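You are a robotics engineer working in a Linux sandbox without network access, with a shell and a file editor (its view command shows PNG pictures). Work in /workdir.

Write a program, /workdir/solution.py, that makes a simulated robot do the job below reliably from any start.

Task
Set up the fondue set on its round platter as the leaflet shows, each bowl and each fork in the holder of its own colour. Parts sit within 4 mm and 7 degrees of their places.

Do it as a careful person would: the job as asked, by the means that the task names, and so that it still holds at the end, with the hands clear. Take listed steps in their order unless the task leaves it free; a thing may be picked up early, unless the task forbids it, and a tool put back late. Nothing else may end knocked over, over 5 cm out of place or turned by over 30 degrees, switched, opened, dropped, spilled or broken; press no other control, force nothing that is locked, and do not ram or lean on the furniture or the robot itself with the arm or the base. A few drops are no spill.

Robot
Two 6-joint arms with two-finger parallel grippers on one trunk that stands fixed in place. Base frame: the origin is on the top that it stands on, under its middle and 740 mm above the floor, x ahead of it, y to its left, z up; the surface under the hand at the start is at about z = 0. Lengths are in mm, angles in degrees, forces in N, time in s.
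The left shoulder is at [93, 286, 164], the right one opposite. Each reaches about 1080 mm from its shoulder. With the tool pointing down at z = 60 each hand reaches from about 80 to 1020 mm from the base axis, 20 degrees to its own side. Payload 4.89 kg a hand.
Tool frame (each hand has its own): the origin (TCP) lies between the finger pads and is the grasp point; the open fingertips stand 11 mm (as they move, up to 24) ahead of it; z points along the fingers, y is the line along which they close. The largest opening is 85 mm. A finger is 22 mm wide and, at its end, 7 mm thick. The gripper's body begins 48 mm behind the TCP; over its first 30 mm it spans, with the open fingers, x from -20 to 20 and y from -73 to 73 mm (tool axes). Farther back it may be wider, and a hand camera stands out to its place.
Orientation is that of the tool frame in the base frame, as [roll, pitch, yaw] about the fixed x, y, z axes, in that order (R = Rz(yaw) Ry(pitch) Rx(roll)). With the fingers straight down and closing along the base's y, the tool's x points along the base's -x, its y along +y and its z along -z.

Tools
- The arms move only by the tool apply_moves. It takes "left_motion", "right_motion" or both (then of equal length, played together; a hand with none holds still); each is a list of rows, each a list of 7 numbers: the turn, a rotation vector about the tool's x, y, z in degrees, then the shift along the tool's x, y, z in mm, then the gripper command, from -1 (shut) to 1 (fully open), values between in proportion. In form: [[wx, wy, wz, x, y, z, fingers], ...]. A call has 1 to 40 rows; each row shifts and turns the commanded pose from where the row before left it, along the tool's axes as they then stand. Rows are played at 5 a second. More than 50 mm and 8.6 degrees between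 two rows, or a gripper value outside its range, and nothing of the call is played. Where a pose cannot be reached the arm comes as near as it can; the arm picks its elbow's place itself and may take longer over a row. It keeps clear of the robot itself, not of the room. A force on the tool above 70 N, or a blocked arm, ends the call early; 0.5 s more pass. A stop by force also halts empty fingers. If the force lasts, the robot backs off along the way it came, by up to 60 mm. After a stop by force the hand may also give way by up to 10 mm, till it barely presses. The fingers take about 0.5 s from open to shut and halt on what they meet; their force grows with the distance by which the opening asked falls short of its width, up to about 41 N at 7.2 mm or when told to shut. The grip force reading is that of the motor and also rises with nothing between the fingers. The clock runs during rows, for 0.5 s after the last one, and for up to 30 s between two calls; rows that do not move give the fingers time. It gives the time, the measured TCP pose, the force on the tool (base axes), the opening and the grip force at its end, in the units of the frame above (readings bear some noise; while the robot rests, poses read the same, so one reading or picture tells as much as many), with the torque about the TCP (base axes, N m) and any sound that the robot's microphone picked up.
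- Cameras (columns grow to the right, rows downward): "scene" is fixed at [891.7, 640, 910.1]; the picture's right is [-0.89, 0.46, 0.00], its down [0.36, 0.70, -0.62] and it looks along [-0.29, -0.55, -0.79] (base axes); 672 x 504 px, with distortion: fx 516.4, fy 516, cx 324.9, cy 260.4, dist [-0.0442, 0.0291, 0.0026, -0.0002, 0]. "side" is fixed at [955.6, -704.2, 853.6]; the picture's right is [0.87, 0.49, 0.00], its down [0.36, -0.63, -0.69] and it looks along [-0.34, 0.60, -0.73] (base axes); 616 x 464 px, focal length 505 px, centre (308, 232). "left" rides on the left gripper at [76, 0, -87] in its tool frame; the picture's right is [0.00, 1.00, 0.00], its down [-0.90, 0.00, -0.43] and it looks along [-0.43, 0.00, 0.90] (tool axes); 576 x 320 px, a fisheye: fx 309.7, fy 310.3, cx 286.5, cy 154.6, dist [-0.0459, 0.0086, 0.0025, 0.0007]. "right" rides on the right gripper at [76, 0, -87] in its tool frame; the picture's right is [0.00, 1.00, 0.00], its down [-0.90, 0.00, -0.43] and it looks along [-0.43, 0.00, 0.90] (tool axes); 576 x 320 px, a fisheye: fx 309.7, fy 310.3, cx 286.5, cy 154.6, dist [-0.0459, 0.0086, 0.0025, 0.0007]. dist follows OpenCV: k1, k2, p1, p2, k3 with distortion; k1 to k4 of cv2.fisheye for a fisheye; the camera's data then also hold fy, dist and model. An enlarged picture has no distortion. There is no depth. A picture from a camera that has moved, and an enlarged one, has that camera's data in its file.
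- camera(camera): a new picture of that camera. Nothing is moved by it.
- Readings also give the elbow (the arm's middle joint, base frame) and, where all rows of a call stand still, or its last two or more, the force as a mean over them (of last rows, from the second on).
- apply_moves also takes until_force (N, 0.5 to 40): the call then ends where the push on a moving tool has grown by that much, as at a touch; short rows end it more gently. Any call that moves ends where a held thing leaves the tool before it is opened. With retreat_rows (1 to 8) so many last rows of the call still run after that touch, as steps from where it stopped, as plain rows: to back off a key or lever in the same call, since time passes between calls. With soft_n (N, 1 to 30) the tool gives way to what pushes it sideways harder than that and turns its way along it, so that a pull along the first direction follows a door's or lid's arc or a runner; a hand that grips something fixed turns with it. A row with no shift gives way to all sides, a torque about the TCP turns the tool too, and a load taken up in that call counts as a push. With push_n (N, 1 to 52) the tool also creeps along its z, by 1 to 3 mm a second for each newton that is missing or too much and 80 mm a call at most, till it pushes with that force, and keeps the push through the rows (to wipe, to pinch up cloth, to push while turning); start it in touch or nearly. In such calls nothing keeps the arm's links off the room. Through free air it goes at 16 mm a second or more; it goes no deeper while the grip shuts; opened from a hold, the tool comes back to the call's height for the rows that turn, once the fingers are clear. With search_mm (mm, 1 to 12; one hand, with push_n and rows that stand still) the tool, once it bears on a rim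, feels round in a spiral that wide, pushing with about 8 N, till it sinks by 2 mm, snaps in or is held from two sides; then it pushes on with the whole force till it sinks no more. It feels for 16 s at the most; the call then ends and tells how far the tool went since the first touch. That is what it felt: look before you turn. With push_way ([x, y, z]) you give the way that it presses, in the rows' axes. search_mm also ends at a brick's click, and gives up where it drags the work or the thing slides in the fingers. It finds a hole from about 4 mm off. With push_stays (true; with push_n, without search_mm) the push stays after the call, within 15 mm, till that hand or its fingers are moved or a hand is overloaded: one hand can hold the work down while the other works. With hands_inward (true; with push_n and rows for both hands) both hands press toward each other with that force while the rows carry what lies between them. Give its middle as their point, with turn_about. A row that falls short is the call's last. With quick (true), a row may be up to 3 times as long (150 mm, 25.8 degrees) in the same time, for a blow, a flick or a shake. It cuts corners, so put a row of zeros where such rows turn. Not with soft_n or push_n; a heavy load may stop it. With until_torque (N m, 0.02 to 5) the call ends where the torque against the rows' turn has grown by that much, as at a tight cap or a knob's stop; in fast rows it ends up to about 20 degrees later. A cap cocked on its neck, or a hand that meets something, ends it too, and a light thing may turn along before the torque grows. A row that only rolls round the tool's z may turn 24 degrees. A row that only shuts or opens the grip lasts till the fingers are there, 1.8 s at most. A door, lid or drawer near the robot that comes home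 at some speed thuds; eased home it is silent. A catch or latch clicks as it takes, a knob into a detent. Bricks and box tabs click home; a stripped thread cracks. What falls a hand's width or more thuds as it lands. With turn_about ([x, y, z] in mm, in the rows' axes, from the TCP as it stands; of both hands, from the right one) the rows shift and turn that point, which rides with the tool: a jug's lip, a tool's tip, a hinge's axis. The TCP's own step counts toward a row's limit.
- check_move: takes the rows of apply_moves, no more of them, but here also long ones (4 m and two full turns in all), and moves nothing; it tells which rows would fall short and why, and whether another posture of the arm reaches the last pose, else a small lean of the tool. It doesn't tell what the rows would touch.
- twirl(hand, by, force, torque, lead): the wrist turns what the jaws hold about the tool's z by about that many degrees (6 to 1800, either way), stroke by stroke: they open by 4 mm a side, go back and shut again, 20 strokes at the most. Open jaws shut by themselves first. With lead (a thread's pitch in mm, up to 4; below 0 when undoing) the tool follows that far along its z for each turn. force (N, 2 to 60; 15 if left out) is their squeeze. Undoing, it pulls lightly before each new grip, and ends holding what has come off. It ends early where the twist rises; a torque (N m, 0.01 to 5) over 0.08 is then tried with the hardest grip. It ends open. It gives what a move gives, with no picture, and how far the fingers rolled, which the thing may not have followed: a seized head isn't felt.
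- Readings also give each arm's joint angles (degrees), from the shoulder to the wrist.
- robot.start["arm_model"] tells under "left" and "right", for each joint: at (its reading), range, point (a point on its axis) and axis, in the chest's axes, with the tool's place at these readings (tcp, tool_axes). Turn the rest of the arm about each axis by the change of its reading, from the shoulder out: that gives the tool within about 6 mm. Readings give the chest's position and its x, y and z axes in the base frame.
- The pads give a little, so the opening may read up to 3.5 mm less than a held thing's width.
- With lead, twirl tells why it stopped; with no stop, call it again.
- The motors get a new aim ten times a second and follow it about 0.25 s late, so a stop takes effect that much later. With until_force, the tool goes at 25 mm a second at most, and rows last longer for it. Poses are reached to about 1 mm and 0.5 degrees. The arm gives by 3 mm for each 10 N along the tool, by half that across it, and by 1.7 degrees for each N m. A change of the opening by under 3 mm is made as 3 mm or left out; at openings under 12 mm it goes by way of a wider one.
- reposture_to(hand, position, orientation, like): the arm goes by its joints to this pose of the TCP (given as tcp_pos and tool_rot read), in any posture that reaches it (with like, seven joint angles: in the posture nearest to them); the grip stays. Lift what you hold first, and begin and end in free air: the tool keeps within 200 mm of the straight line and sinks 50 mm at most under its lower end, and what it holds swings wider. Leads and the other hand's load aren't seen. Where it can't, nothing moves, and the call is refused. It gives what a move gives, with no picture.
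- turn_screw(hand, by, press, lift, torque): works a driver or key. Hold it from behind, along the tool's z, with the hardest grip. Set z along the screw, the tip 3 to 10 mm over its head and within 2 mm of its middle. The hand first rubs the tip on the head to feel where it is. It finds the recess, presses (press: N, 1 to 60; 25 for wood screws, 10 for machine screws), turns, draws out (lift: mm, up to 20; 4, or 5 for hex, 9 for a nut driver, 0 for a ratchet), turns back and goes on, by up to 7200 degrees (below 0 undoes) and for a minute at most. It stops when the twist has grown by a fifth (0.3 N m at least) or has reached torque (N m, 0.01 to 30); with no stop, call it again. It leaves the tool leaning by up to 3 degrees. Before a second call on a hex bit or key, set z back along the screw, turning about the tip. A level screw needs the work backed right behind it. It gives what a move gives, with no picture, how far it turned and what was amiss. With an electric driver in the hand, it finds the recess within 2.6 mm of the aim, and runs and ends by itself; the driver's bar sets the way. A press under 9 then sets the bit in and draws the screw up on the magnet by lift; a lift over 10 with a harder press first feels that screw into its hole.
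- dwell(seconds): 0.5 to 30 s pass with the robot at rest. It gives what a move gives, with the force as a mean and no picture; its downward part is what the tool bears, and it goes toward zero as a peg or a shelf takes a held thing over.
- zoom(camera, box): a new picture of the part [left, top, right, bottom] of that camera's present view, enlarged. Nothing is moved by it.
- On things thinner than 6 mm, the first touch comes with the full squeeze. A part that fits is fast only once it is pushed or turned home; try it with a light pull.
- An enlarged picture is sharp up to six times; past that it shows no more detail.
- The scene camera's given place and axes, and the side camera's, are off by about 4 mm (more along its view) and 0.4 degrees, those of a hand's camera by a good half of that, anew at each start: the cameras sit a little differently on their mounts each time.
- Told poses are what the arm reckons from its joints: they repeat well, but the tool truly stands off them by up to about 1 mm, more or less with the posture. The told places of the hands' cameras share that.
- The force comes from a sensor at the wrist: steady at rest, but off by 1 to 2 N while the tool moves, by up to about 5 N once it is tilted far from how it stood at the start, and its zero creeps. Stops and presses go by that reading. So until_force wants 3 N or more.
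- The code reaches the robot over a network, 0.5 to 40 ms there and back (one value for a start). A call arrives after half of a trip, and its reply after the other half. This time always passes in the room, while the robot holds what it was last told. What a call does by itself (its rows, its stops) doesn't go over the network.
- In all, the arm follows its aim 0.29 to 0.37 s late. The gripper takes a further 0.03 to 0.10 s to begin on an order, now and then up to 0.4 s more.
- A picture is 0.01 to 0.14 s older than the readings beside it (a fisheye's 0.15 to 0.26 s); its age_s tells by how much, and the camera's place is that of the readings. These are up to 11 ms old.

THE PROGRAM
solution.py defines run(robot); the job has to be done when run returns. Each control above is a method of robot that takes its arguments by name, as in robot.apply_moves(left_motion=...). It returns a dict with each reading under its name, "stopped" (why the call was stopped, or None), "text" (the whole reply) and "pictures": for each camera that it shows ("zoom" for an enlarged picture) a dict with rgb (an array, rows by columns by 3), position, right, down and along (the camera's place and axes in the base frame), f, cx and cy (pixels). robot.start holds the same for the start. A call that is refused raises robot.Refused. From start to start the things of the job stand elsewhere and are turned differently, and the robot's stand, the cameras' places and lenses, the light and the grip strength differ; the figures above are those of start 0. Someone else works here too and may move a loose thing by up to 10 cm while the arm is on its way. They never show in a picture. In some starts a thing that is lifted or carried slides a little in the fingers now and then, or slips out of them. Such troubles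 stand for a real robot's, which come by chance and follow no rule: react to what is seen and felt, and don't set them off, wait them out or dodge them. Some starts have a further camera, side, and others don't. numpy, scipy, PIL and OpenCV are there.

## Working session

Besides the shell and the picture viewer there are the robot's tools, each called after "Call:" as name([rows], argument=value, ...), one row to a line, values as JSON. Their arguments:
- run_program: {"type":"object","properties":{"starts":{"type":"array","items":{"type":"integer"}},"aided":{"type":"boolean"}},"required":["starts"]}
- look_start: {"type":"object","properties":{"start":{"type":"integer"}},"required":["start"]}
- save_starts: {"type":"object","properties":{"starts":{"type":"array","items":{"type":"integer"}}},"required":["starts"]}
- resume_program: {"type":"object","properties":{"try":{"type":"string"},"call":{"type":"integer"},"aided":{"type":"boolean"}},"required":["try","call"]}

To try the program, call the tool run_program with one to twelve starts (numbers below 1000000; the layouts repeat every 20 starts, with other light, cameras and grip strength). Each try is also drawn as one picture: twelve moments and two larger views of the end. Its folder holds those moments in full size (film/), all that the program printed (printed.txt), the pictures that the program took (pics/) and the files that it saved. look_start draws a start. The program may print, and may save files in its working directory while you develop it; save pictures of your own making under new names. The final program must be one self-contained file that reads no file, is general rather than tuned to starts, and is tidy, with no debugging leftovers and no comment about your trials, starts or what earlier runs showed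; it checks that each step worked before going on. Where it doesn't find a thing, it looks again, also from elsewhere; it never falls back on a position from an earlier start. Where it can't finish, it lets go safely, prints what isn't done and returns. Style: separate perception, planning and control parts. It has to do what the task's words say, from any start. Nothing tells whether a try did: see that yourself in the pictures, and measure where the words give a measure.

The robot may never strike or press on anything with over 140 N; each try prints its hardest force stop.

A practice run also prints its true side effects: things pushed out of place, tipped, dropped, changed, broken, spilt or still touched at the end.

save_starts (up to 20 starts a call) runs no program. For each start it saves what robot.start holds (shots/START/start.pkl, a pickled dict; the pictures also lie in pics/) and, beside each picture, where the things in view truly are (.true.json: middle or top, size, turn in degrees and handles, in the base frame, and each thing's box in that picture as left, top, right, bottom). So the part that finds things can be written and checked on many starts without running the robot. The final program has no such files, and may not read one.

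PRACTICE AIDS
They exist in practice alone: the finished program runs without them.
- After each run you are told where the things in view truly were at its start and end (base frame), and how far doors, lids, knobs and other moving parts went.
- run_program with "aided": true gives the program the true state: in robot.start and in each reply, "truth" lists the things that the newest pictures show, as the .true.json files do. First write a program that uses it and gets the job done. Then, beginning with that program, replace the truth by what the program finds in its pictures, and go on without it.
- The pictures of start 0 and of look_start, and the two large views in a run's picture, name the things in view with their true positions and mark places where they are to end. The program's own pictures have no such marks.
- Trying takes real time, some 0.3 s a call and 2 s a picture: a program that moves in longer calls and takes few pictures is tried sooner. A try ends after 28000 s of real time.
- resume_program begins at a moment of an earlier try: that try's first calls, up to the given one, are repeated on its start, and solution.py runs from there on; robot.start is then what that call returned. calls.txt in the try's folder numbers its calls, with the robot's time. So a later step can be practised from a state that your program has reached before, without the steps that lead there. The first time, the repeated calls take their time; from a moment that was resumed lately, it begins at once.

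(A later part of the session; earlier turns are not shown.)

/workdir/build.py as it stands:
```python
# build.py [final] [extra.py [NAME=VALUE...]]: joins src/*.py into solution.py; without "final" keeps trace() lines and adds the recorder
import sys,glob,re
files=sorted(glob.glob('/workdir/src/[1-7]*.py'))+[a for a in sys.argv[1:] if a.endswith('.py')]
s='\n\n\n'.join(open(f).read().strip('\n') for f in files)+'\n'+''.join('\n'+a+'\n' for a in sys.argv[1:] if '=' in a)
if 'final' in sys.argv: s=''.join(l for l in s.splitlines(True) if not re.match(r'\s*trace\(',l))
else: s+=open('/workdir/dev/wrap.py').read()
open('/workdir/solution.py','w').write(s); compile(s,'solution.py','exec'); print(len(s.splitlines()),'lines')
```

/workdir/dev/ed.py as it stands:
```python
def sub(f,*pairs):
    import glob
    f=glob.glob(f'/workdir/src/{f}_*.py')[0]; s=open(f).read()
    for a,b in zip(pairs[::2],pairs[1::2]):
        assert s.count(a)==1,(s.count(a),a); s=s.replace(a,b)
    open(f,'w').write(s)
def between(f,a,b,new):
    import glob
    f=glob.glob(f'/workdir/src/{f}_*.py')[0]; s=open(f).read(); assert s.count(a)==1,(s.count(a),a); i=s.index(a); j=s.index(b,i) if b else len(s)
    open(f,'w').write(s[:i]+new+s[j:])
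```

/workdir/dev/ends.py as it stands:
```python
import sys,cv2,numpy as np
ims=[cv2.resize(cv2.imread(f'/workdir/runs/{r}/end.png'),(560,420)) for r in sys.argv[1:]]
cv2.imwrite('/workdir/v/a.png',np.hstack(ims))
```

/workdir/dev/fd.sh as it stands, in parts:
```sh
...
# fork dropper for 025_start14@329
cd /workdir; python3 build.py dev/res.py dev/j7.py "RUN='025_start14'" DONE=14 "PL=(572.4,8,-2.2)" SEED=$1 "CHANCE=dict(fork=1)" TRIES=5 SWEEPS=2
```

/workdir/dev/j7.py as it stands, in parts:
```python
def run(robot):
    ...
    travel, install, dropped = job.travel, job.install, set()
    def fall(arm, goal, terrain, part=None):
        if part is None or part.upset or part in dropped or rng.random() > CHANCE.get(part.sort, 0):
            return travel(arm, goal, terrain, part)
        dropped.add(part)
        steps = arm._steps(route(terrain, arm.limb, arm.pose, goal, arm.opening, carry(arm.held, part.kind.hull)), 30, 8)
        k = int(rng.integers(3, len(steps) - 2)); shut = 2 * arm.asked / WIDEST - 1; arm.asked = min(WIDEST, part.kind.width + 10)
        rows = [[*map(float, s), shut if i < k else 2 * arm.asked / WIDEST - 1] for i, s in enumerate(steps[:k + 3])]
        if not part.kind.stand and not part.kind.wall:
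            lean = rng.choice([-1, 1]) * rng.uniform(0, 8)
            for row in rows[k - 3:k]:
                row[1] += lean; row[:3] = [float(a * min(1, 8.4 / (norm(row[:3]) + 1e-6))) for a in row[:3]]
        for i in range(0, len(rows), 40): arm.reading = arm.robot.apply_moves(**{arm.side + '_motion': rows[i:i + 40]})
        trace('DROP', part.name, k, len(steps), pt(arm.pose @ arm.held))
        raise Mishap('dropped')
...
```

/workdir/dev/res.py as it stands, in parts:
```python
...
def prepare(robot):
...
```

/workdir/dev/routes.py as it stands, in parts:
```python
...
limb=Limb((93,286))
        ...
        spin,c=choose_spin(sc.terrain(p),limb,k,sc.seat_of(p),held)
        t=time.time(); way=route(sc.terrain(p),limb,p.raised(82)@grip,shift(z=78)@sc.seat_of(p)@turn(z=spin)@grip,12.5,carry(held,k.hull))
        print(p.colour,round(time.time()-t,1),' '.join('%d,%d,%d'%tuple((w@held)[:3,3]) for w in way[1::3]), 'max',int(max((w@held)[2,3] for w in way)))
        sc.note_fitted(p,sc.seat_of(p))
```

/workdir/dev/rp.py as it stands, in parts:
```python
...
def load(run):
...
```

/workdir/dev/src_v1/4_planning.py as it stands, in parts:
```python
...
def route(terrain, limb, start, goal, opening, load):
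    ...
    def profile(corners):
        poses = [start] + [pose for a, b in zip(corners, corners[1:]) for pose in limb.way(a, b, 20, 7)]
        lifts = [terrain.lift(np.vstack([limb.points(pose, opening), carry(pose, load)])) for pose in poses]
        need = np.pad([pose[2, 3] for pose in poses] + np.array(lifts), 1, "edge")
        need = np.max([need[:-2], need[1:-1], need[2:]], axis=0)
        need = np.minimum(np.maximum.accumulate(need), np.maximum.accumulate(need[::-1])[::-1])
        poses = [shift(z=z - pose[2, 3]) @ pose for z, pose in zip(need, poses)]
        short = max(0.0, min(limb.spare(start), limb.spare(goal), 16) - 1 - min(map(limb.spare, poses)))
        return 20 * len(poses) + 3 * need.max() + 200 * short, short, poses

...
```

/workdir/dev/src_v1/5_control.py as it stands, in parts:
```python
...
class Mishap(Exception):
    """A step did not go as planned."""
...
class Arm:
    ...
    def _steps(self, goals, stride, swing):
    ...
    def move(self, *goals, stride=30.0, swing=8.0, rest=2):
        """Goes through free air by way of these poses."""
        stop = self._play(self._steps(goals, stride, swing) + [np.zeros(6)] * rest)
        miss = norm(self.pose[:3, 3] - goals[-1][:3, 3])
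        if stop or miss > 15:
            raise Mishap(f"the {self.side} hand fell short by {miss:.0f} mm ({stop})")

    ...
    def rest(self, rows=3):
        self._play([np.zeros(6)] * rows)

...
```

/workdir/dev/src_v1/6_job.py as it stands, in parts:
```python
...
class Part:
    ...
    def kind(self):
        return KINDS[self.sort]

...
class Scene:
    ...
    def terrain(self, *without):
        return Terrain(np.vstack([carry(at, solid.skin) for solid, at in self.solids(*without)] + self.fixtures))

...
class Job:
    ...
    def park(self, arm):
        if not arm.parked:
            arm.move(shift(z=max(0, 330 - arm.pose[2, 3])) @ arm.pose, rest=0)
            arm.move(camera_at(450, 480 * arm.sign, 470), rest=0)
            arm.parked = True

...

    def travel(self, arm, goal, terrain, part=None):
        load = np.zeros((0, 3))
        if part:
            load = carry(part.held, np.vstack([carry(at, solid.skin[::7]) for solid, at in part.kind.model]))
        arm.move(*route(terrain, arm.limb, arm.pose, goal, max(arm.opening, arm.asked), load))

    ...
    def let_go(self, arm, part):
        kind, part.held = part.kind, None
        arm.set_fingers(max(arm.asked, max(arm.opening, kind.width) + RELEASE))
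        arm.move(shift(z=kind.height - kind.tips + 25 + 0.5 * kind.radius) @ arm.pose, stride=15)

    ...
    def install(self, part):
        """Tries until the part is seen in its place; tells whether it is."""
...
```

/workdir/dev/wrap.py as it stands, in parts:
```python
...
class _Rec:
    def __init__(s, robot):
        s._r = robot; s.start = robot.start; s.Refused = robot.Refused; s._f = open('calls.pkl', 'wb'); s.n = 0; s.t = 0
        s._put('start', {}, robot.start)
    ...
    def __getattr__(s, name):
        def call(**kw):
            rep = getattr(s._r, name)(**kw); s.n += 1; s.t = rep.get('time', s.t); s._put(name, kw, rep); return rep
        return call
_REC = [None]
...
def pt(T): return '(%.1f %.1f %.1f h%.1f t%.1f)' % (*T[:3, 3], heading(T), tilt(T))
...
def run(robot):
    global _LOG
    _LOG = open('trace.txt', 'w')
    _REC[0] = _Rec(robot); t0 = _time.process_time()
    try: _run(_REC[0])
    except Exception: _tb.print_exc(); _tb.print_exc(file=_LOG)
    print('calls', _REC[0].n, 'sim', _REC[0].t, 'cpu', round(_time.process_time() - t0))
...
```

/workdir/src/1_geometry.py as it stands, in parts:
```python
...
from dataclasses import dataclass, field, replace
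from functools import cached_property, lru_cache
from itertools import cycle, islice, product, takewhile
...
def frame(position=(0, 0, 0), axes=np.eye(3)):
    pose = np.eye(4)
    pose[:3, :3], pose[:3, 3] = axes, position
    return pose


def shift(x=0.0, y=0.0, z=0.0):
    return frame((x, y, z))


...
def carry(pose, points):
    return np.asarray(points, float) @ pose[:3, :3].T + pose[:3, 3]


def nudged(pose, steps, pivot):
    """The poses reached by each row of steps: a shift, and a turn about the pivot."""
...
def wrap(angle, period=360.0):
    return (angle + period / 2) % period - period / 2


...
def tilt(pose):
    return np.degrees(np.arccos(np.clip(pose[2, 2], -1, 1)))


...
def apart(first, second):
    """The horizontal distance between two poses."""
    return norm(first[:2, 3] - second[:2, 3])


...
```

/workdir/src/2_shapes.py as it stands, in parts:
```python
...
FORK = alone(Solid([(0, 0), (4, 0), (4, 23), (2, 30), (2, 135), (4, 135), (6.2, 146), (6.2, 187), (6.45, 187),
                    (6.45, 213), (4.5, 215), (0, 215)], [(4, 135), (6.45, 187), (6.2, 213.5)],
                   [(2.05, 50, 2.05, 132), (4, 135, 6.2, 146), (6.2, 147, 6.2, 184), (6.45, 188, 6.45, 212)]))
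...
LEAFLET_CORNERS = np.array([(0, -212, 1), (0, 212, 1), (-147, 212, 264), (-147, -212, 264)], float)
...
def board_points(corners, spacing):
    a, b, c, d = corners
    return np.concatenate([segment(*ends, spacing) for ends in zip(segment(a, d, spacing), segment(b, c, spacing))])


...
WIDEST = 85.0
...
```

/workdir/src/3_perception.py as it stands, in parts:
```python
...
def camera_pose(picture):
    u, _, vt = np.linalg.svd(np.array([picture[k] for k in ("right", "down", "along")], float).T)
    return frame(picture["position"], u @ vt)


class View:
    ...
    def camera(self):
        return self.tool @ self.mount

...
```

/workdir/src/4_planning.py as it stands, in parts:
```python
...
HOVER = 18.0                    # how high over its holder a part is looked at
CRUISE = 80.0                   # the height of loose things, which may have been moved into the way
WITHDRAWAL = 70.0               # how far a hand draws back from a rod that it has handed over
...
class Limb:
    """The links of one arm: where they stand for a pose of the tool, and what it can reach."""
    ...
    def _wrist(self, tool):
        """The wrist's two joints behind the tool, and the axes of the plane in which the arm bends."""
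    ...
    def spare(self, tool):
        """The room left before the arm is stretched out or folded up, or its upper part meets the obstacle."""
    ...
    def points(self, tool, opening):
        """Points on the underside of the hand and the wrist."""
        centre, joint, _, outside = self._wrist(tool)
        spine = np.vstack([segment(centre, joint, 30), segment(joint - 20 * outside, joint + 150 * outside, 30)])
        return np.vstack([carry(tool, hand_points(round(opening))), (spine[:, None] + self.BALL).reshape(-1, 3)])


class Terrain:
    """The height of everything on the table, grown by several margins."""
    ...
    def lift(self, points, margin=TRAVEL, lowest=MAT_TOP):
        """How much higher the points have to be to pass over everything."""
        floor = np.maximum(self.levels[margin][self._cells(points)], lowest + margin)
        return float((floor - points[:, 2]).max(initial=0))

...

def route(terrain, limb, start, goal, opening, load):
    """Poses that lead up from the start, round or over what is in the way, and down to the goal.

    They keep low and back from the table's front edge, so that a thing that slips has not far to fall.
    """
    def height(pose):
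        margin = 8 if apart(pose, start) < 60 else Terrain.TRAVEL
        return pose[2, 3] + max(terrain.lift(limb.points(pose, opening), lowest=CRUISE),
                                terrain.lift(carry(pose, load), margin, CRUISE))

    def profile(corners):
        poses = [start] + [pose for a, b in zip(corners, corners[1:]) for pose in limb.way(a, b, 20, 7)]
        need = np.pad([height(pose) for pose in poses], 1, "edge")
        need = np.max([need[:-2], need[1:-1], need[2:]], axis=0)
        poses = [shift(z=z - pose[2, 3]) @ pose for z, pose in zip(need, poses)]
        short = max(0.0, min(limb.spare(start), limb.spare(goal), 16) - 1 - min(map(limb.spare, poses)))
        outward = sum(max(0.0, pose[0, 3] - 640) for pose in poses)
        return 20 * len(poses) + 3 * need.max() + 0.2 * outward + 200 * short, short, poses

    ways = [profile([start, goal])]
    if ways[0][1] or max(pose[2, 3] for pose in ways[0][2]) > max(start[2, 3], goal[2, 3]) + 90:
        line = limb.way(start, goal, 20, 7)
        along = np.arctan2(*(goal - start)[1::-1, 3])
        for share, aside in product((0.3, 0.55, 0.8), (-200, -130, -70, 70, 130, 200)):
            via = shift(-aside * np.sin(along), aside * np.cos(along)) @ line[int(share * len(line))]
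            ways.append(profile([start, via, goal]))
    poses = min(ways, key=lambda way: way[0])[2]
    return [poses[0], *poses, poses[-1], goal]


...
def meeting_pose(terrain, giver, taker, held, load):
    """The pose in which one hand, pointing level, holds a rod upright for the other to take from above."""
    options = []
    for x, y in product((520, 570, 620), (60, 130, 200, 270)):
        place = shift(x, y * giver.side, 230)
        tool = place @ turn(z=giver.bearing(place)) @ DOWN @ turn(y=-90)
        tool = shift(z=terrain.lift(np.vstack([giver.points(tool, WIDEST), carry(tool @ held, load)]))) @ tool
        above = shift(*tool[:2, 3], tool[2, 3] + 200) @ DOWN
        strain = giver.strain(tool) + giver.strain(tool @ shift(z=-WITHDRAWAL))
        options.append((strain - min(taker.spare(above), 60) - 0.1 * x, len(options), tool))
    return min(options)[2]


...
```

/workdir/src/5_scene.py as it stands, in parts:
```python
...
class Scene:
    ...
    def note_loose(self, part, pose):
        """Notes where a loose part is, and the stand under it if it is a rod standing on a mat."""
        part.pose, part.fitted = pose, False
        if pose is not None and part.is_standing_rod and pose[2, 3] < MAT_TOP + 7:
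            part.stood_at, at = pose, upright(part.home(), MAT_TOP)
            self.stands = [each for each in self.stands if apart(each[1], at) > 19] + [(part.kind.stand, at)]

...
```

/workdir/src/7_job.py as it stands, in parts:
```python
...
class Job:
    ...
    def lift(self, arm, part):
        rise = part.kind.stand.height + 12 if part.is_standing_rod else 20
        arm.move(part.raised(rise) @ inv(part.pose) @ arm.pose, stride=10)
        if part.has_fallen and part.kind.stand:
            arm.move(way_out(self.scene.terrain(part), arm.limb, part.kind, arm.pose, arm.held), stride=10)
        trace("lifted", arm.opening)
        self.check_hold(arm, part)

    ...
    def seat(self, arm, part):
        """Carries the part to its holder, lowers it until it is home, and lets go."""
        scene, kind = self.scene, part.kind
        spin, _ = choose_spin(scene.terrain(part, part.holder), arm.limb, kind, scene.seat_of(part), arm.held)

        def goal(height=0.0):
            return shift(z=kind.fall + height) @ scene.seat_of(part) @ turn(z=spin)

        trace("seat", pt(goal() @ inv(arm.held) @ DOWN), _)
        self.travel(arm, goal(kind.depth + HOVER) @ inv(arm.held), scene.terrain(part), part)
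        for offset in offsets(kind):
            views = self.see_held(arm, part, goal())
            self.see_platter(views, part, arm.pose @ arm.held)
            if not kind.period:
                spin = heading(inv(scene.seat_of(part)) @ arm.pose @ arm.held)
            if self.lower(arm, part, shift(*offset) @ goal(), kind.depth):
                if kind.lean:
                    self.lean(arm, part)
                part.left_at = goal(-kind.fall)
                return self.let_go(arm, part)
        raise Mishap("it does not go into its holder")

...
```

```bash
cd /workdir && cat > dev/calls.py <<'E'
# calls.py RUN a b: the recorded calls a..b without decoding pictures
import sys,glob,pickle,numpy as np
def calls(run,a,b):
    fs=sorted(glob.glob(f'/workdir/runs/{run}/calls*.pkl')); st=[0]+[int(f[-9:-4]) for f in fs[1:]]
    for f,n,e in zip(fs,st,st[1:]+[1e9]):
        if e<=a or n>b: continue
        h=open(f,'rb')
        while n<=b:
            try: r=pickle.load(h)
            except EOFError: break
            if n>=a: yield n,r
            n+=1
if __name__=='__main__':
    for n,(name,kw,rep) in calls(sys.argv[1],int(sys.argv[2]),int(sys.argv[3])):
        if name=='apply_moves':
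            h='left' if 'left_motion' in kw else 'right'
            print(n,h,len(kw[h+'_motion']),rep[h+'_tcp_pos'],rep[h+'_tool_rot'],rep[h+'_joint angles'],rep[h+'_force'],rep[h+'_grip_width'],rep[h+'_elbow'],rep['stopped'])
E
python3 dev/calls.py 049_start4 768 783; python3 - <<'E'
import pickle
s=pickle.load(open('/workdir/shots/0/start.pkl','rb')); print(s['arm_model']['right']['range'])
E
```

```text
768 right 4 [594.9, -409.6, 55.7] [179.4, 0.5, -179.6] [-13.7, 18.1, 0.0, 115.5, 133.9, 89.3, -14.1] [0.6, 0.1, -0.9] 12.0 [190.0, -445.0, 568.0] None
769 right 3 [594.8, -409.6, 55.6] [179.4, 0.5, -179.6] [-13.7, 18.1, 0.0, 115.5, 134.0, 89.3, -14.1] [0.6, 0.1, -1.1] 12.0 [190.0, -445.0, 568.0] None
770 right 27 [569.3, -129.5, 256.3] [-167.5, 89.6, -137.9] [6.8, 29.3, 0.0, 134.6, 253.5, 67.2, -0.2] [-1.1, 3.5, 1.8] 12.0 [266.0, -388.1, 535.0] None
771 left 33 [564.2, -46.2, 406.1] [-179.6, -0.6, 164.7] [31.3, 27.8, 0.0, 46.0, 73.4, 89.4, 16.0] [-0.6, 0.7, 1.4] 29.2 [226.0, 311.0, 540.0] None
773 left 11 [588.1, -118.8, 367.1] [-179.5, -0.2, 164.7] [35.1, 38.9, 0.0, 34.0, 73.0, 89.4, 19.8] [-0.6, 0.5, 1.7] 29.2 [274.0, 260.1, 495.1] None
775 left 3 [587.5, -119.5, 351.8] [-179.7, -0.7, 164.7] [35.3, 38.5, 0.0, 36.9, 75.0, 89.5, 19.9] [-0.6, 1.0, 1.6] 29.2 [272.0, 261.1, 496.2] None
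776 left 11 [586.3, -120.9, 299.3] [-179.7, -0.7, 164.7] [35.4, 36.7, 0.0, 47.8, 84.0, 89.5, 20.1] [-0.9, 0.7, 1.5] 29.2 [263.0, 266.9, 505.1] None
778 left 4 [586.3, -120.6, 299.1] [-179.8, -0.7, 164.7] [35.4, 36.7, 0.0, 47.8, 84.0, 89.6, 20.1] [-0.8, 1.9, 2.2] 12.3 [263.0, 266.9, 505.1] None
779 right 3 [569.3, -129.7, 256.2] [-174.4, 89.6, -144.8] [6.8, 29.3, 0.0, 134.6, 253.5, 67.2, -0.2] [-0.9, 3.4, 1.9] 45.2 [266.0, -388.1, 535.0] None
780 right 7 [537.9, -147.1, 256.2] [-173.6, 89.6, -144.0] [4.1, 27.4, 0.0, 140.6, 257.6, 64.5, -0.2] [-1.4, 3.6, 2.1] 45.2 [255.0, -399.1, 540.9] stopped in row 5 (right hand): the arm was blocked; the commanded pose is now the measured one
781 right 3 [538.0, -147.1, 256.2] [-174.2, 89.6, -144.6] [4.1, 27.4, 0.0, 140.6, 257.6, 64.5, -0.2] [-1.4, 3.6, 1.8] 45.2 [255.0, -399.1, 540.9] None
782 right 3 [538.0, -147.1, 256.2] [-173.9, 89.6, -144.3] [4.1, 27.4, 0.0, 140.6, 257.6, 64.5, -0.2] [-1.1, 3.7, 1.9] 53.2 [255.0, -399.1, 540.9] None
783 right 7 [537.5, -147.7, 326.5] [162.6, 89.5, -167.9] [4.1, 13.3, 0.0, 139.6, 242.4, 64.6, -0.1] [-1.7, 1.8, -1.0] 53.6 [156.9, -406.0, 578.0] None
[[-170.0, 170.0], [-95.0, 112.0], [0.0, 0.0], [2.0, 164.0], [-66.0, 273.0], [-170.0, 170.0], [-175.0, 175.0]]
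```

```bash
cd /workdir && grep "board (3" runs/049_start4/trace.txt | head -14 | cut -c1-70; python3 - <<'E'
exec(open('/workdir/dev/rp.py').read())
s=pickle.load(open('/workdir/shots/0/start.pkl','rb')); limb=Limb(s['arm_model']['right']['point'][0][:2])
for pos,rot in (([569.3,-129.7,256.2],[-174.4,89.6,-144.8]),([537.9,-147.1,256.2],[-173.6,89.6,-144.0])):
    T=frame(pos,Rotation.from_euler('xyz',rot,degrees=True).as_matrix()); print(limb._wrist(T)[:2], limb.spare(T))
    te=Terrain(board_points(carry(shift(357,-220),LEAFLET_CORNERS),1.5),[]); P=limb.points(T,45)
    print([te.lift(P,m) for m in (1,4,8,14,22)])
E
```

```text
[54 t89]   board (352.2 -230.8 0.0 h-0.6 t0.0) 0.52
[352 t673]   board (352.0 -230.5 0.0 h-0.7 t0.0) 0.44
[454 t856]   board (352.6 -231.1 0.0 h-0.7 t0.0) 0.43
[484 t921]   board (352.0 -231.0 0.0 h-0.6 t0.0) 0.52
[517 t990]   board (352.1 -229.7 -0.0 h-0.6 t0.0) 0.5
[547 t1056]   board (352.0 -227.4 0.0 h-0.5 t0.0) 0.43
[580 t1127]   board (352.0 -231.2 0.0 h-0.8 t0.0) 0.46
[610 t1191]   board (352.1 -231.4 -0.0 h-1.0 t0.0) 0.43
[653 t1290]   board (351.9 -227.6 0.0 h-0.5 t0.0) 0.43
[683 t1356]   board (352.1 -231.0 0.0 h-0.7 t0.0) 0.52
[728 t1454]   board (351.7 -229.7 0.0 h-0.5 t0.0) 0.49
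[758 t1520]   board (352.0 -231.3 0.0 h-0.8 t0.0) 0.42
[827 t1679]   board (351.1 -231.3 0.0 h-0.6 t0.0) 0.5
[857 t1743]   board (351.0 -230.1 -0.0 h-0.6 t0.0) 0.47
(array([ 358.89, -249.23,  257.88]), array([ 358.14, -249.32,  157.88])) 106.80716807703232
[0.0, 0.0, 0.0, 0.0, 4.803937130636427]
(array([ 327.49, -266.63,  257.88]), array([ 326.72, -266.69,  157.88])) 67.47700473679237
[0.0, 9.161284452089603, 19.736296659120853, 36.25628567279273, 58.721297269472416]
```

```bash
cd /workdir && python3 - <<'E'
exec(open('dev/ed.py').read())
sub(4,'''        tool = shift(z=terrain.lift(np.vstack([giver.points(tool, WIDEST), carry(tool @ held, load)]))) @ tool
''','''        points = [giver.points(tool @ shift(z=-back), WIDEST) for back in (0, WITHDRAWAL)]
        tool = shift(z=terrain.lift(np.vstack([*points, carry(tool @ held, load)]))) @ tool
''')
sub(4,'''def route(terrain, limb, start, goal, opening, load):
    """Poses that lead up from the start, round or over what is in the way, and down to the goal.

    They keep low and back from the table's front edge, so that a thing that slips has not far to fall.
    """
    def height(pose):
        margin = 8 if apart(pose, start) < 30 else Terrain.TRAVEL
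'''.replace('< 30','< 60'),'''def tipped(platter, held, tool, share):
    """The tool's pose with a long rod tipped toward the free table beside the platter, where it is best to fall."""
    rod = tool @ held
    x, y = (rod - platter)[:2, 3]
    way = np.array([-130 - x, 270 * np.tanh(y / 30) - y])
    axis = np.append(0.28 * way / (norm(way) + 30), 1)
    return nudged(tool, [0, 0, 0, *share * np.degrees(np.cross(rod[:3, 2], axis))], rod[:3, 3])[0]


def route(terrain, limb, start, goal, opening, load, tip=None):
    """Poses that lead up from the start, round or over what is in the way, and down to the goal.

    They keep low and back from the table's front edge, so that a thing that slips has not far to fall.
    tip, if given, leans the poses between the two ends.
    """
    def height(pose):
        margin = 8 if apart(pose, start) < 60 else Terrain.TRAVEL
''','''        need = np.pad([height(pose) for pose in poses], 1, "edge")
''','''        if tip:
            poses = [tip(pose, min(apart(pose, start), apart(pose, goal), 50) / 50) for pose in poses]
        need = np.pad([height(pose) for pose in poses], 1, "edge")
''')
sub(7,'''    def travel(self, arm, goal, terrain, part=None):
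        load = carry(arm.held, part.kind.hull) if part else np.zeros((0, 3))
        arm.move(*route(terrain, arm.limb, arm.pose, goal, max(arm.opening, arm.asked), load))
''','''    def travel(self, arm, goal, terrain, part=None, tip=None):
        load = carry(arm.held, part.kind.hull) if part else np.zeros((0, 3))
        arm.move(*route(terrain, arm.limb, arm.pose, goal, max(arm.opening, arm.asked), load, tip))
''','''        self.travel(arm, goal(kind.depth + HOVER) @ inv(arm.held), scene.terrain(part), part)
''','''        tip = partial(tipped, scene.platter, arm.held) if kind.model is FORK else None
        self.travel(arm, goal(kind.depth + HOVER) @ inv(arm.held), scene.terrain(part), part, tip)
''')
sub(1,'cached_property, lru_cache','cached_property, lru_cache, partial')
s=open('dev/routes.py').read()
s=s.replace("carry(held,k.hull))","carry(held,k.hull),partial(tipped,sc.platter,held))").replace("""'%d,%d,%d'%tuple((w@held)[:3,3]) for w in way[1::3]""","""'%d,%d,%d/%d@%d'%(*(w@held)[:3,3],tilt(w@held),np.degrees(np.arctan2(*(w@held)[1::-1,2]))) for w in way[1:4]+way[4::4]""")
open('dev/routes.py','w').write(s)
s=open('dev/j7.py').read()
s=s.replace("def fall(arm, goal, terrain, part=None):","def fall(arm, goal, terrain, part=None, tip=None):").replace("return travel(arm, goal, terrain, part)","return travel(arm, goal, terrain, part, tip)").replace("carry(arm.held, part.kind.hull)), 30, 8)","carry(arm.held, part.kind.hull), tip), 30, 8)")
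open('dev/j7.py','w').write(s)
s=open('dev/wrap.py').read()
s=s.replace("        def call(**kw):\n","        def call(**kw):\n            if _time.process_time() - s.cpu > globals().get('CPU', 1500): raise KeyboardInterrupt\n").replace("s.n = 0; s.t = 0","s.n = 0; s.t = 0; s.cpu = _time.process_time()").replace("except Exception: _tb","except (Exception, KeyboardInterrupt): _tb")
open('dev/wrap.py','w').write(s)
E
python3 dev/routes.py
```

```text
yellow 0.5 549,442,93/4@0 555,423,100/4@-105 561,404,102/10@-137 567,386,105/13@-146 592,311,102/13@-169 616,235,102/14@169 641,159,102/14@154 665,83,102/14@144 690,6,104/14@178 653,-46,103/14@-141 597,-92,106/10@-138 568,-114,100/0@0 max 107
red 0.4 626,442,93/4@0 619,424,100/3@-118 612,406,103/10@-145 605,388,106/14@-151 577,317,102/13@-166 549,244,102/13@168 521,172,102/13@139 493,98,203/13@117 464,24,206/13@115 435,-50,200/5@-99 max 206
green 0.1 701,442,93/4@0 699,423,101/3@-129 697,404,103/10@-153 695,386,107/14@-159 687,310,102/14@-172 680,235,102/14@171 672,158,102/14@156 664,82,102/14@144 656,4,104/0@170 max 107
purple 0.1 664,442,93/4@0 653,426,101/3@-122 643,411,103/10@-147 633,395,106/14@-152 592,333,103/13@-163 551,271,102/13@178 510,207,102/13@148 469,143,102/13@117 428,79,104/0@96 max 106
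blue 0.1 588,442,93/4@0 586,422,99/3@-114 585,403,102/10@-142 584,384,105/14@-149 580,305,102/13@-170 575,226,102/13@164 570,145,104/5@142 max 106
yellow 0.5 549,442,93/4@0 557,423,100/4@-96 564,405,102/10@-129 571,387,105/13@-140 601,314,102/13@-167 631,240,102/13@168 660,166,102/14@152 690,91,102/14@143 719,16,104/14@167 686,-39,104/14@-140 633,-88,106/10@-137 606,-113,100/0@0 max 107
red 0.4 626,442,93/4@0 620,423,100/3@-111 614,405,103/10@-140 609,387,106/13@-146 585,314,102/13@-165 562,240,102/12@162 539,165,102/13@130 515,90,203/13@111 491,14,203/11@135 467,-62,104/0@-98 max 205
green 0.1 701,442,93/4@0 701,422,99/3@-127 701,402,102/10@-152 701,383,105/14@-157 700,304,102/14@-174 700,225,102/14@168 699,145,102/14@152 698,64,104/14@141 697,3,104/0@-157 max 107
purple 0.1 664,442,93/4@0 655,425,100/3@-117 645,409,103/10@-144 636,392,106/14@-149 600,325,103/13@-163 564,258,102/12@170 527,189,102/12@134 491,120,106/10@107 472,85,100/0@0 max 106
blue 0.1 588,442,93/4@0 589,422,100/4@-105 591,403,102/10@-136 593,384,105/13@-145 600,306,102/13@-169 607,227,102/13@162 613,146,104/5@142 max 106
```

```bash
cd /workdir && python3 - <<'E'
exec(open('dev/ed.py').read())
between(4,'    def height(pose):','        need = np.max([need[:-2]','''    def level(pose):
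        margin = 8 if apart(pose, start) < 60 else Terrain.TRAVEL
        if tip:
            pose = tip(pose, min(apart(pose, start), apart(pose, goal), 60) / 60)
        lifts = terrain.lift(limb.points(pose, opening), lowest=CRUISE), terrain.lift(carry(pose, load), margin, CRUISE)
        return pose, max(lifts)

    def profile(corners):
        line = [start] + [pose for a, b in zip(corners, corners[1:]) for pose in limb.way(a, b, 20, 7)]
        poses, lifts = zip(*map(level, line))
        need = np.pad([pose[2, 3] for pose in poses] + np.array(lifts), 1, "edge")
''')
sub(4,'    def level(pose):','    def passing(pose):','map(level, line)','map(passing, line)')
E
python3 dev/routes.py | grep "^red\|^yel"; sed -i 's/^        need = np.pad(\[pose\[2, 3\] for pose in poses\] + np.array(lifts), 1, "edge")/&/' src/4_planning.py; sed -n '/^def tipped/,/^def viewpoints/p' src/4_planning.py
```

```text
yellow 0.5 549,442,93/4@0 555,423,93/3@-92 561,404,95/8@-133 567,386,102/13@-146 592,311,102/13@-169 616,235,102/14@169 641,159,102/14@154 665,83,102/14@144 690,6,104/14@178 653,-46,103/14@-141 597,-92,106/8@-138 568,-114,100/0@0 max 107
red 0.4 626,442,94/4@0 617,426,93/2@-100 607,410,95/7@-139 598,394,102/13@-148 560,330,103/13@-161 523,265,102/12@175 485,200,102/12@138 447,134,102/13@108 409,68,104/13@92 412,0,102/9@-106 428,-69,104/0@-165 max 106
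yellow 0.4 549,442,93/4@0 557,423,93/3@-83 564,405,95/8@-125 571,387,102/13@-139 601,314,102/13@-167 631,240,102/13@168 660,166,102/14@152 690,91,102/14@143 719,16,104/14@167 686,-39,104/14@-140 633,-88,106/8@-137 606,-113,100/0@0 max 107
red 0.5 626,442,93/4@0 618,425,93/3@-93 609,409,95/7@-133 601,392,102/13@-143 567,327,103/13@-158 533,260,102/12@169 500,192,102/12@124 466,124,104/13@99 431,56,104/13@87 452,-11,106/11@-94 467,-62,104/0@-76 max 106
def tipped(platter, held, tool, share):
    """The tool's pose with a long rod tipped toward the free table beside the platter, where it is best to fall."""
    rod = tool @ held
    x, y = (rod - platter)[:2, 3]
    way = np.array([-130 - x, 270 * np.tanh(y / 30) - y])
    axis = np.append(0.28 * way / (norm(way) + 30), 1)
    return nudged(tool, [0, 0, 0, *share * np.degrees(np.cross(rod[:3, 2], axis))], rod[:3, 3])[0]


def route(terrain, limb, start, goal, opening, load, tip=None):
    """Poses that lead up from the start, round or over what is in the way, and down to the goal.

    They keep low and back from the table's front edge, so that a thing that slips has not far to fall.
    tip, if given, leans the poses between the two ends.
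    """
    def passing(pose):
        margin = 8 if apart(pose, start) < 60 else Terrain.TRAVEL
        if tip:
            pose = tip(pose, min(apart(pose, start), apart(pose, goal), 60) / 60)
        lifts = terrain.lift(limb.points(pose, opening), lowest=CRUISE), terrain.lift(carry(pose, load), margin, CRUISE)
        return pose, max(lifts)

    def profile(corners):
        line = [start] + [pose for a, b in zip(corners, corners[1:]) for pose in limb.way(a, b, 20, 7)]
        poses, lifts = zip(*map(passing, line))
        need = np.pad([pose[2, 3] for pose in poses] + np.array(lifts), 1, "edge")
        need = np.max([need[:-2], need[1:-1], need[2:]], axis=0)
        poses = [shift(z=z - pose[2, 3]) @ pose for z, pose in zip(need, poses)]
        short = max(0.0, min(limb.spare(start), limb.spare(goal), 16) - 1 - min(map(limb.spare, poses)))
        outward = sum(max(0.0, pose[0, 3] - 640) for pose in poses)
        return 20 * len(poses) + 3 * need.max() + 0.2 * outward + 200 * short, short, poses

    ways = [profile([start, goal])]
    if ways[0][1] or max(pose[2, 3] for pose in ways[0][2]) > max(start[2, 3], goal[2, 3]) + 90:
        line = limb.way(start, goal, 20, 7)
        along = np.arctan2(*(goal - start)[1::-1, 3])
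        for share, aside in product((0.3, 0.55, 0.8), (-200, -130, -70, 70, 130, 200)):
            via = shift(-aside * np.sin(along), aside * np.cos(along)) @ line[int(share * len(line))]
            ways.append(profile([start, via, goal]))
    poses = min(ways, key=lambda way: way[0])[2]
    return [poses[0], *poses, poses[-1], goal]


def viewpoints(terrain, limb, pose, kind, hover, opening):
```

```bash
cd /workdir && python3 - <<'E'
exec(open('dev/ed.py').read())
sub(7,'rise = part.kind.stand.height + 12 if','rise = part.kind.stand.height + 20 if')
E
cat > dev/j11.py <<'E'


def run(robot):
    """lets each fork fall at a given share of its real way, and pictures the outcome"""
    job = prepare(robot); sc = job.scene; arm = job.arms[0]
    sc.leaflet = [carry(shift(*LEAF), LEAFLET_CORNERS)]
    for a in job.arms: a.limb.obstacle = board_points(sc.leaflet[0], 15)
    for p in sc.parts[14:]: sc.note_loose(p, shift(dict(yellow=560, green=712, purple=674, blue=598, red=636)[p.colour], 442, 10))
    travel, shares = job.travel, iter(SHARES)
    def fall(arm, goal, terrain, part=None, tip=None):
        if part is None: return travel(arm, goal, terrain)
        steps = arm._steps(route(terrain, arm.limb, arm.pose, goal, arm.opening, carry(arm.held, part.kind.hull), tip), 30, 8)
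        k = int(next(shares) * len(steps)); shut = 2 * arm.asked / WIDEST - 1; arm.asked = 23
        rows = [[*map(float, s), shut if i < k else 2 * arm.asked / WIDEST - 1] for i, s in enumerate(steps[:k + 3])]
        for i in range(0, len(rows), 40): arm.reading = arm.robot.apply_moves(**{arm.side + '_motion': rows[i:i + 40]})
        print(part.colour, k, len(steps), pt(arm.pose @ arm.held))
        raise Mishap('dropped')
    job.travel = fall
    for part in sc.parts[14:]:
        try: job.install(part)
        except Mishap as m:
            if str(m) != 'dropped': print(m)
            arm.rest(5); job.let_go(arm, part); part.pose = None
    job.park(arm)
    p = robot.camera(camera='scene')['pictures']['scene']; u = carry(inv(camera_pose(p)), (540, 30, 40)); u = u[:2] / u[2] * p['f'] + (p['cx'], p['cy'])
    u = np.clip(u, (220, 165), np.array(p['rgb'].shape[1::-1]) - (220, 165))
    r = robot.zoom(camera='scene', box=[int(x) for x in (*(u - (220, 165)), *(u + (220, 165)))]); cv2.imwrite('end.png', r['pictures']['zoom']['rgb'][..., ::-1])
E
sed -n 336,342p runs/049_start14/calls.txt | tr '\n' ';'; grep "board (3" runs/049_start14/trace.txt | head -2; grep "platter" runs/049_start14/trace.txt | sed -n 28p
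cat > dev/fd.sh <<'E'
#!/bin/bash
# fork drops without recovery, for 049_start14@339
cd /workdir; python3 build.py dev/res.py dev/j11.py "RUN='049_start14'" DONE=14 "PL=(573,8,-2.2)" "LEAF=(358,-222)" "SHARES=$1"
E
dev/fd.sh "(.55,.5,.15,.4,.7)"
```

```text
336 671.9 s apply_moves;337 673.4 s apply_moves;338 675.6 s apply_moves;339 677.3 s apply_moves;340 677.3 s zoom;341 677.4 s zoom;342 685.0 s apply_moves;[64 t110]   board (360.8 -216.7 0.0 h-0.1 t0.0) 0.42
[382 t744]   board (360.8 -215.8 0.0 h-0.0 t0.0) 0.47
[341 t677]   platter (572.1 8.1 -0.1 h-2.1 t0.0) [36.3 35.9]
2185 lines
```

Call:
resume_program(try="049_start14", call=339)

```text
start 14: the program ran to its end; ended at 820 s after 73 calls; force stops 0; side effects: fo fork red on the floor; fo fork yellow on the floor; picture: runs/050_start14/film.png
truly, at the start (base frame, mm): fondue platter middle [573.0, 8.0, 41.0], turned 88.0 degrees; burner cup middle [423.0, -208.0, 29.0], turned 90.0 degrees; fuel gel tin middle [510.0, -205.0, 23.0], turned 90.0 degrees; burner crown middle [729.0, -386.0, 15.0], turned -104.0 degrees; trivet leg middle [680.0, 292.0, 59.0], turned 90.0 degrees; trivet leg middle [680.0, 338.0, 59.0], turned 90.0 degrees; trivet leg middle [680.0, 384.0, 59.0], turned 90.0 degrees; trivet ring middle [633.0, -255.0, 17.0], turned 90.0 degrees; fondue pan middle [475.0, -365.0, 48.0], turned 135.0 degrees; splash guard middle [465.0, 355.0, 25.0], turned 90.0 degrees; sauce bowl middle [507.0, 214.0, 30.0], turned 90.0 degrees; fondue fork middle [629.0, 442.0, 119.0], turned 90.0 degrees; sauce bowl middle [585.0, 379.0, 30.0], turned 103.0 degrees; fondue fork middle [553.0, 442.0, 119.0], turned 90.0 degrees; sauce bowl middle [680.0, 214.0, 30.0], turned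 90.0 degrees; fondue fork middle [705.0, 442.0, 119.0], turned 90.0 degrees
truly, at the end (base frame, mm): fondue platter middle [573.0, 8.0, 41.0], turned 88.0 degrees; burner cup middle [573.0, 7.0, 39.0], turned 58.0 degrees; fuel gel tin middle [572.0, 6.0, 37.0], turned 107.0 degrees; burner crown middle [573.0, 8.0, 58.0], turned -64.0 degrees; trivet leg middle [505.0, 11.0, 69.0], turned 103.0 degrees; trivet leg middle [604.0, -52.0, 69.0], turned -17.0 degrees; trivet leg middle [609.0, 65.0, 69.0], turned -77.0 degrees; trivet ring middle [571.0, 8.0, 109.0], turned 87.0 degrees; fondue pan middle [574.0, 7.0, 144.0], turned -92.0 degrees; splash guard middle [573.0, 8.0, 186.0], turned 59.0 degrees; sauce bowl middle [455.0, 12.0, 40.0], turned 117.0 degrees; fondue fork middle [-406.0, 409.0, -734.0], turned 58.0 degrees; sauce bowl middle [531.0, -103.0, 40.0], turned 128.0 degrees; fondue fork middle [711.0, 234.0, -734.0], turned -97.0 degrees; sauce bowl middle [666.0, -66.0, 40.0], turned 68.0 degrees; fondue fork middle [640.0, 343.0, 24.0], turned 144.0 degrees
yellow 22 41 (706.3 54.5 105.9 h-31.8 t14.6)
red 20 40 (475.4 141.4 102.2 h-36.5 t13.3)
green 4 32 (701.3 392.5 103.2 h-3.5 t11.4)
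purple 12 31 (574.8 274.8 103.3 h-17.7 t13.3)
blue 18 26 (613.4 157.0 105.1 h-32.1 t6.6)
calls 73 sim 819.6 cpu 10
```

```bash
cd /workdir && dev/fd.sh "(.35,.7,.6,.75,.35)"
```

```text
2185 lines
```

Call:
resume_program(try="049_start14", call=339)

```text
start 14: the program ran to its end; ended at 826 s after 73 calls; force stops 0; side effects: none; picture: runs/051_start14/film.png
truly, at the start (base frame, mm): fondue platter middle [573.0, 8.0, 41.0], turned 88.0 degrees; burner cup middle [423.0, -208.0, 29.0], turned 90.0 degrees; fuel gel tin middle [510.0, -205.0, 23.0], turned 90.0 degrees; burner crown middle [729.0, -386.0, 15.0], turned -104.0 degrees; trivet leg middle [680.0, 292.0, 59.0], turned 90.0 degrees; trivet leg middle [680.0, 338.0, 59.0], turned 90.0 degrees; trivet leg middle [680.0, 384.0, 59.0], turned 90.0 degrees; trivet ring middle [633.0, -255.0, 17.0], turned 90.0 degrees; fondue pan middle [475.0, -365.0, 48.0], turned 135.0 degrees; splash guard middle [465.0, 355.0, 25.0], turned 90.0 degrees; sauce bowl middle [507.0, 214.0, 30.0], turned 90.0 degrees; fondue fork middle [629.0, 442.0, 119.0], turned 90.0 degrees; sauce bowl middle [585.0, 379.0, 30.0], turned 103.0 degrees; fondue fork middle [553.0, 442.0, 119.0], turned 90.0 degrees; sauce bowl middle [680.0, 214.0, 30.0], turned 90.0 degrees; fondue fork middle [705.0, 442.0, 119.0], turned 90.0 degrees
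truly, at the end (base frame, mm): fondue platter middle [573.0, 8.0, 41.0], turned 88.0 degrees; burner cup middle [573.0, 7.0, 39.0], turned 58.0 degrees; burner crown middle [573.0, 8.0, 58.0], turned -64.0 degrees; trivet leg middle [505.0, 11.0, 69.0], turned 103.0 degrees; trivet leg middle [604.0, -52.0, 69.0], turned -17.0 degrees; trivet leg middle [609.0, 65.0, 69.0], turned -77.0 degrees; trivet ring middle [571.0, 8.0, 109.0], turned 87.0 degrees; fondue pan middle [574.0, 7.0, 144.0], turned -92.0 degrees; splash guard middle [573.0, 8.0, 186.0], turned 59.0 degrees; sauce bowl middle [455.0, 12.0, 40.0], turned 117.0 degrees; fondue fork middle [358.0, 133.0, 6.0], turned 107.0 degrees; sauce bowl middle [531.0, -103.0, 40.0], turned 128.0 degrees; fondue fork middle [499.0, 286.0, 18.0], turned -89.0 degrees; sauce bowl middle [666.0, -66.0, 40.0], turned 68.0 degrees; fondue fork middle [588.0, 183.0, 18.0], turned 67.0 degrees; sauce bowl middle [671.0, 73.0, 40.0], turned 168.0 degrees
yellow 14 41 (646.2 203.3 102.6 h-19.8 t13.9)
red 28 40 (444.8 15.4 103.5 h-49.6 t6.6)
green 19 32 (700.0 104.6 102.8 h-25.2 t14.6)
purple 23 31 (487.6 111.9 105.3 h-35.5 t6.6)
blue 9 26 (600.6 306.6 103.5 h-14.8 t13.2)
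calls 73 sim 826.1 cpu 12
```

```bash
cd /workdir && dev/fd.sh "(.75,.25,.8,.15,.55)"
```

```text
2185 lines
```

Call:
resume_program(try="049_start14", call=339)

```text
start 14: the program ran to its end; ended at 825 s after 73 calls; force stops 0; side effects: fo fork yellow on the floor; picture: runs/052_start14/film.png
truly, at the start (base frame, mm): fondue platter middle [573.0, 8.0, 41.0], turned 88.0 degrees; burner cup middle [423.0, -208.0, 29.0], turned 90.0 degrees; fuel gel tin middle [510.0, -205.0, 23.0], turned 90.0 degrees; burner crown middle [729.0, -386.0, 15.0], turned -104.0 degrees; trivet leg middle [680.0, 292.0, 59.0], turned 90.0 degrees; trivet leg middle [680.0, 338.0, 59.0], turned 90.0 degrees; trivet leg middle [680.0, 384.0, 59.0], turned 90.0 degrees; trivet ring middle [633.0, -255.0, 17.0], turned 90.0 degrees; fondue pan middle [475.0, -365.0, 48.0], turned 135.0 degrees; splash guard middle [465.0, 355.0, 25.0], turned 90.0 degrees; sauce bowl middle [507.0, 214.0, 30.0], turned 90.0 degrees; fondue fork middle [629.0, 442.0, 119.0], turned 90.0 degrees; sauce bowl middle [585.0, 379.0, 30.0], turned 103.0 degrees; fondue fork middle [553.0, 442.0, 119.0], turned 90.0 degrees; sauce bowl middle [680.0, 214.0, 30.0], turned 90.0 degrees; fondue fork middle [705.0, 442.0, 119.0], turned 90.0 degrees
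truly, at the end (base frame, mm): fondue platter middle [573.0, 8.0, 41.0], turned 88.0 degrees; burner cup middle [573.0, 7.0, 39.0], turned 58.0 degrees; burner crown middle [573.0, 8.0, 58.0], turned -64.0 degrees; trivet leg middle [505.0, 11.0, 69.0], turned 103.0 degrees; trivet leg middle [604.0, -52.0, 69.0], turned -17.0 degrees; trivet leg middle [609.0, 65.0, 69.0], turned -77.0 degrees; trivet ring middle [571.0, 8.0, 109.0], turned 87.0 degrees; fondue pan middle [574.0, 7.0, 144.0], turned -92.0 degrees; splash guard middle [573.0, 8.0, 186.0], turned 60.0 degrees; sauce bowl middle [455.0, 12.0, 40.0], turned 117.0 degrees; fondue fork middle [476.0, 307.0, 18.0], turned -59.0 degrees; sauce bowl middle [531.0, -103.0, 40.0], turned 128.0 degrees; fondue fork middle [870.0, -19.0, -734.0], turned 85.0 degrees; sauce bowl middle [666.0, -66.0, 40.0], turned 68.0 degrees; fondue fork middle [643.0, 82.0, 58.0], turned -112.0 degrees; sauce bowl middle [671.0, 73.0, 40.0], turned 168.0 degrees
yellow 30 41 (688.8 -39.0 104.6 h-38.5 t14.9)
red 10 40 (558.2 309.9 103.2 h-15.2 t12.7)
green 25 32 (698.8 22.9 105.5 h-30.6 t4.7)
purple 4 31 (641.5 400.5 103.3 h-3.8 t11.0)
blue 14 26 (609.6 207.2 102.8 h-26.0 t13.5)
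calls 73 sim 825.4 cpu 12
```

```bash
cd /workdir && python3 dev/ends.py 050_start14 051_start14 052_start14
```

```text
(no output)
```

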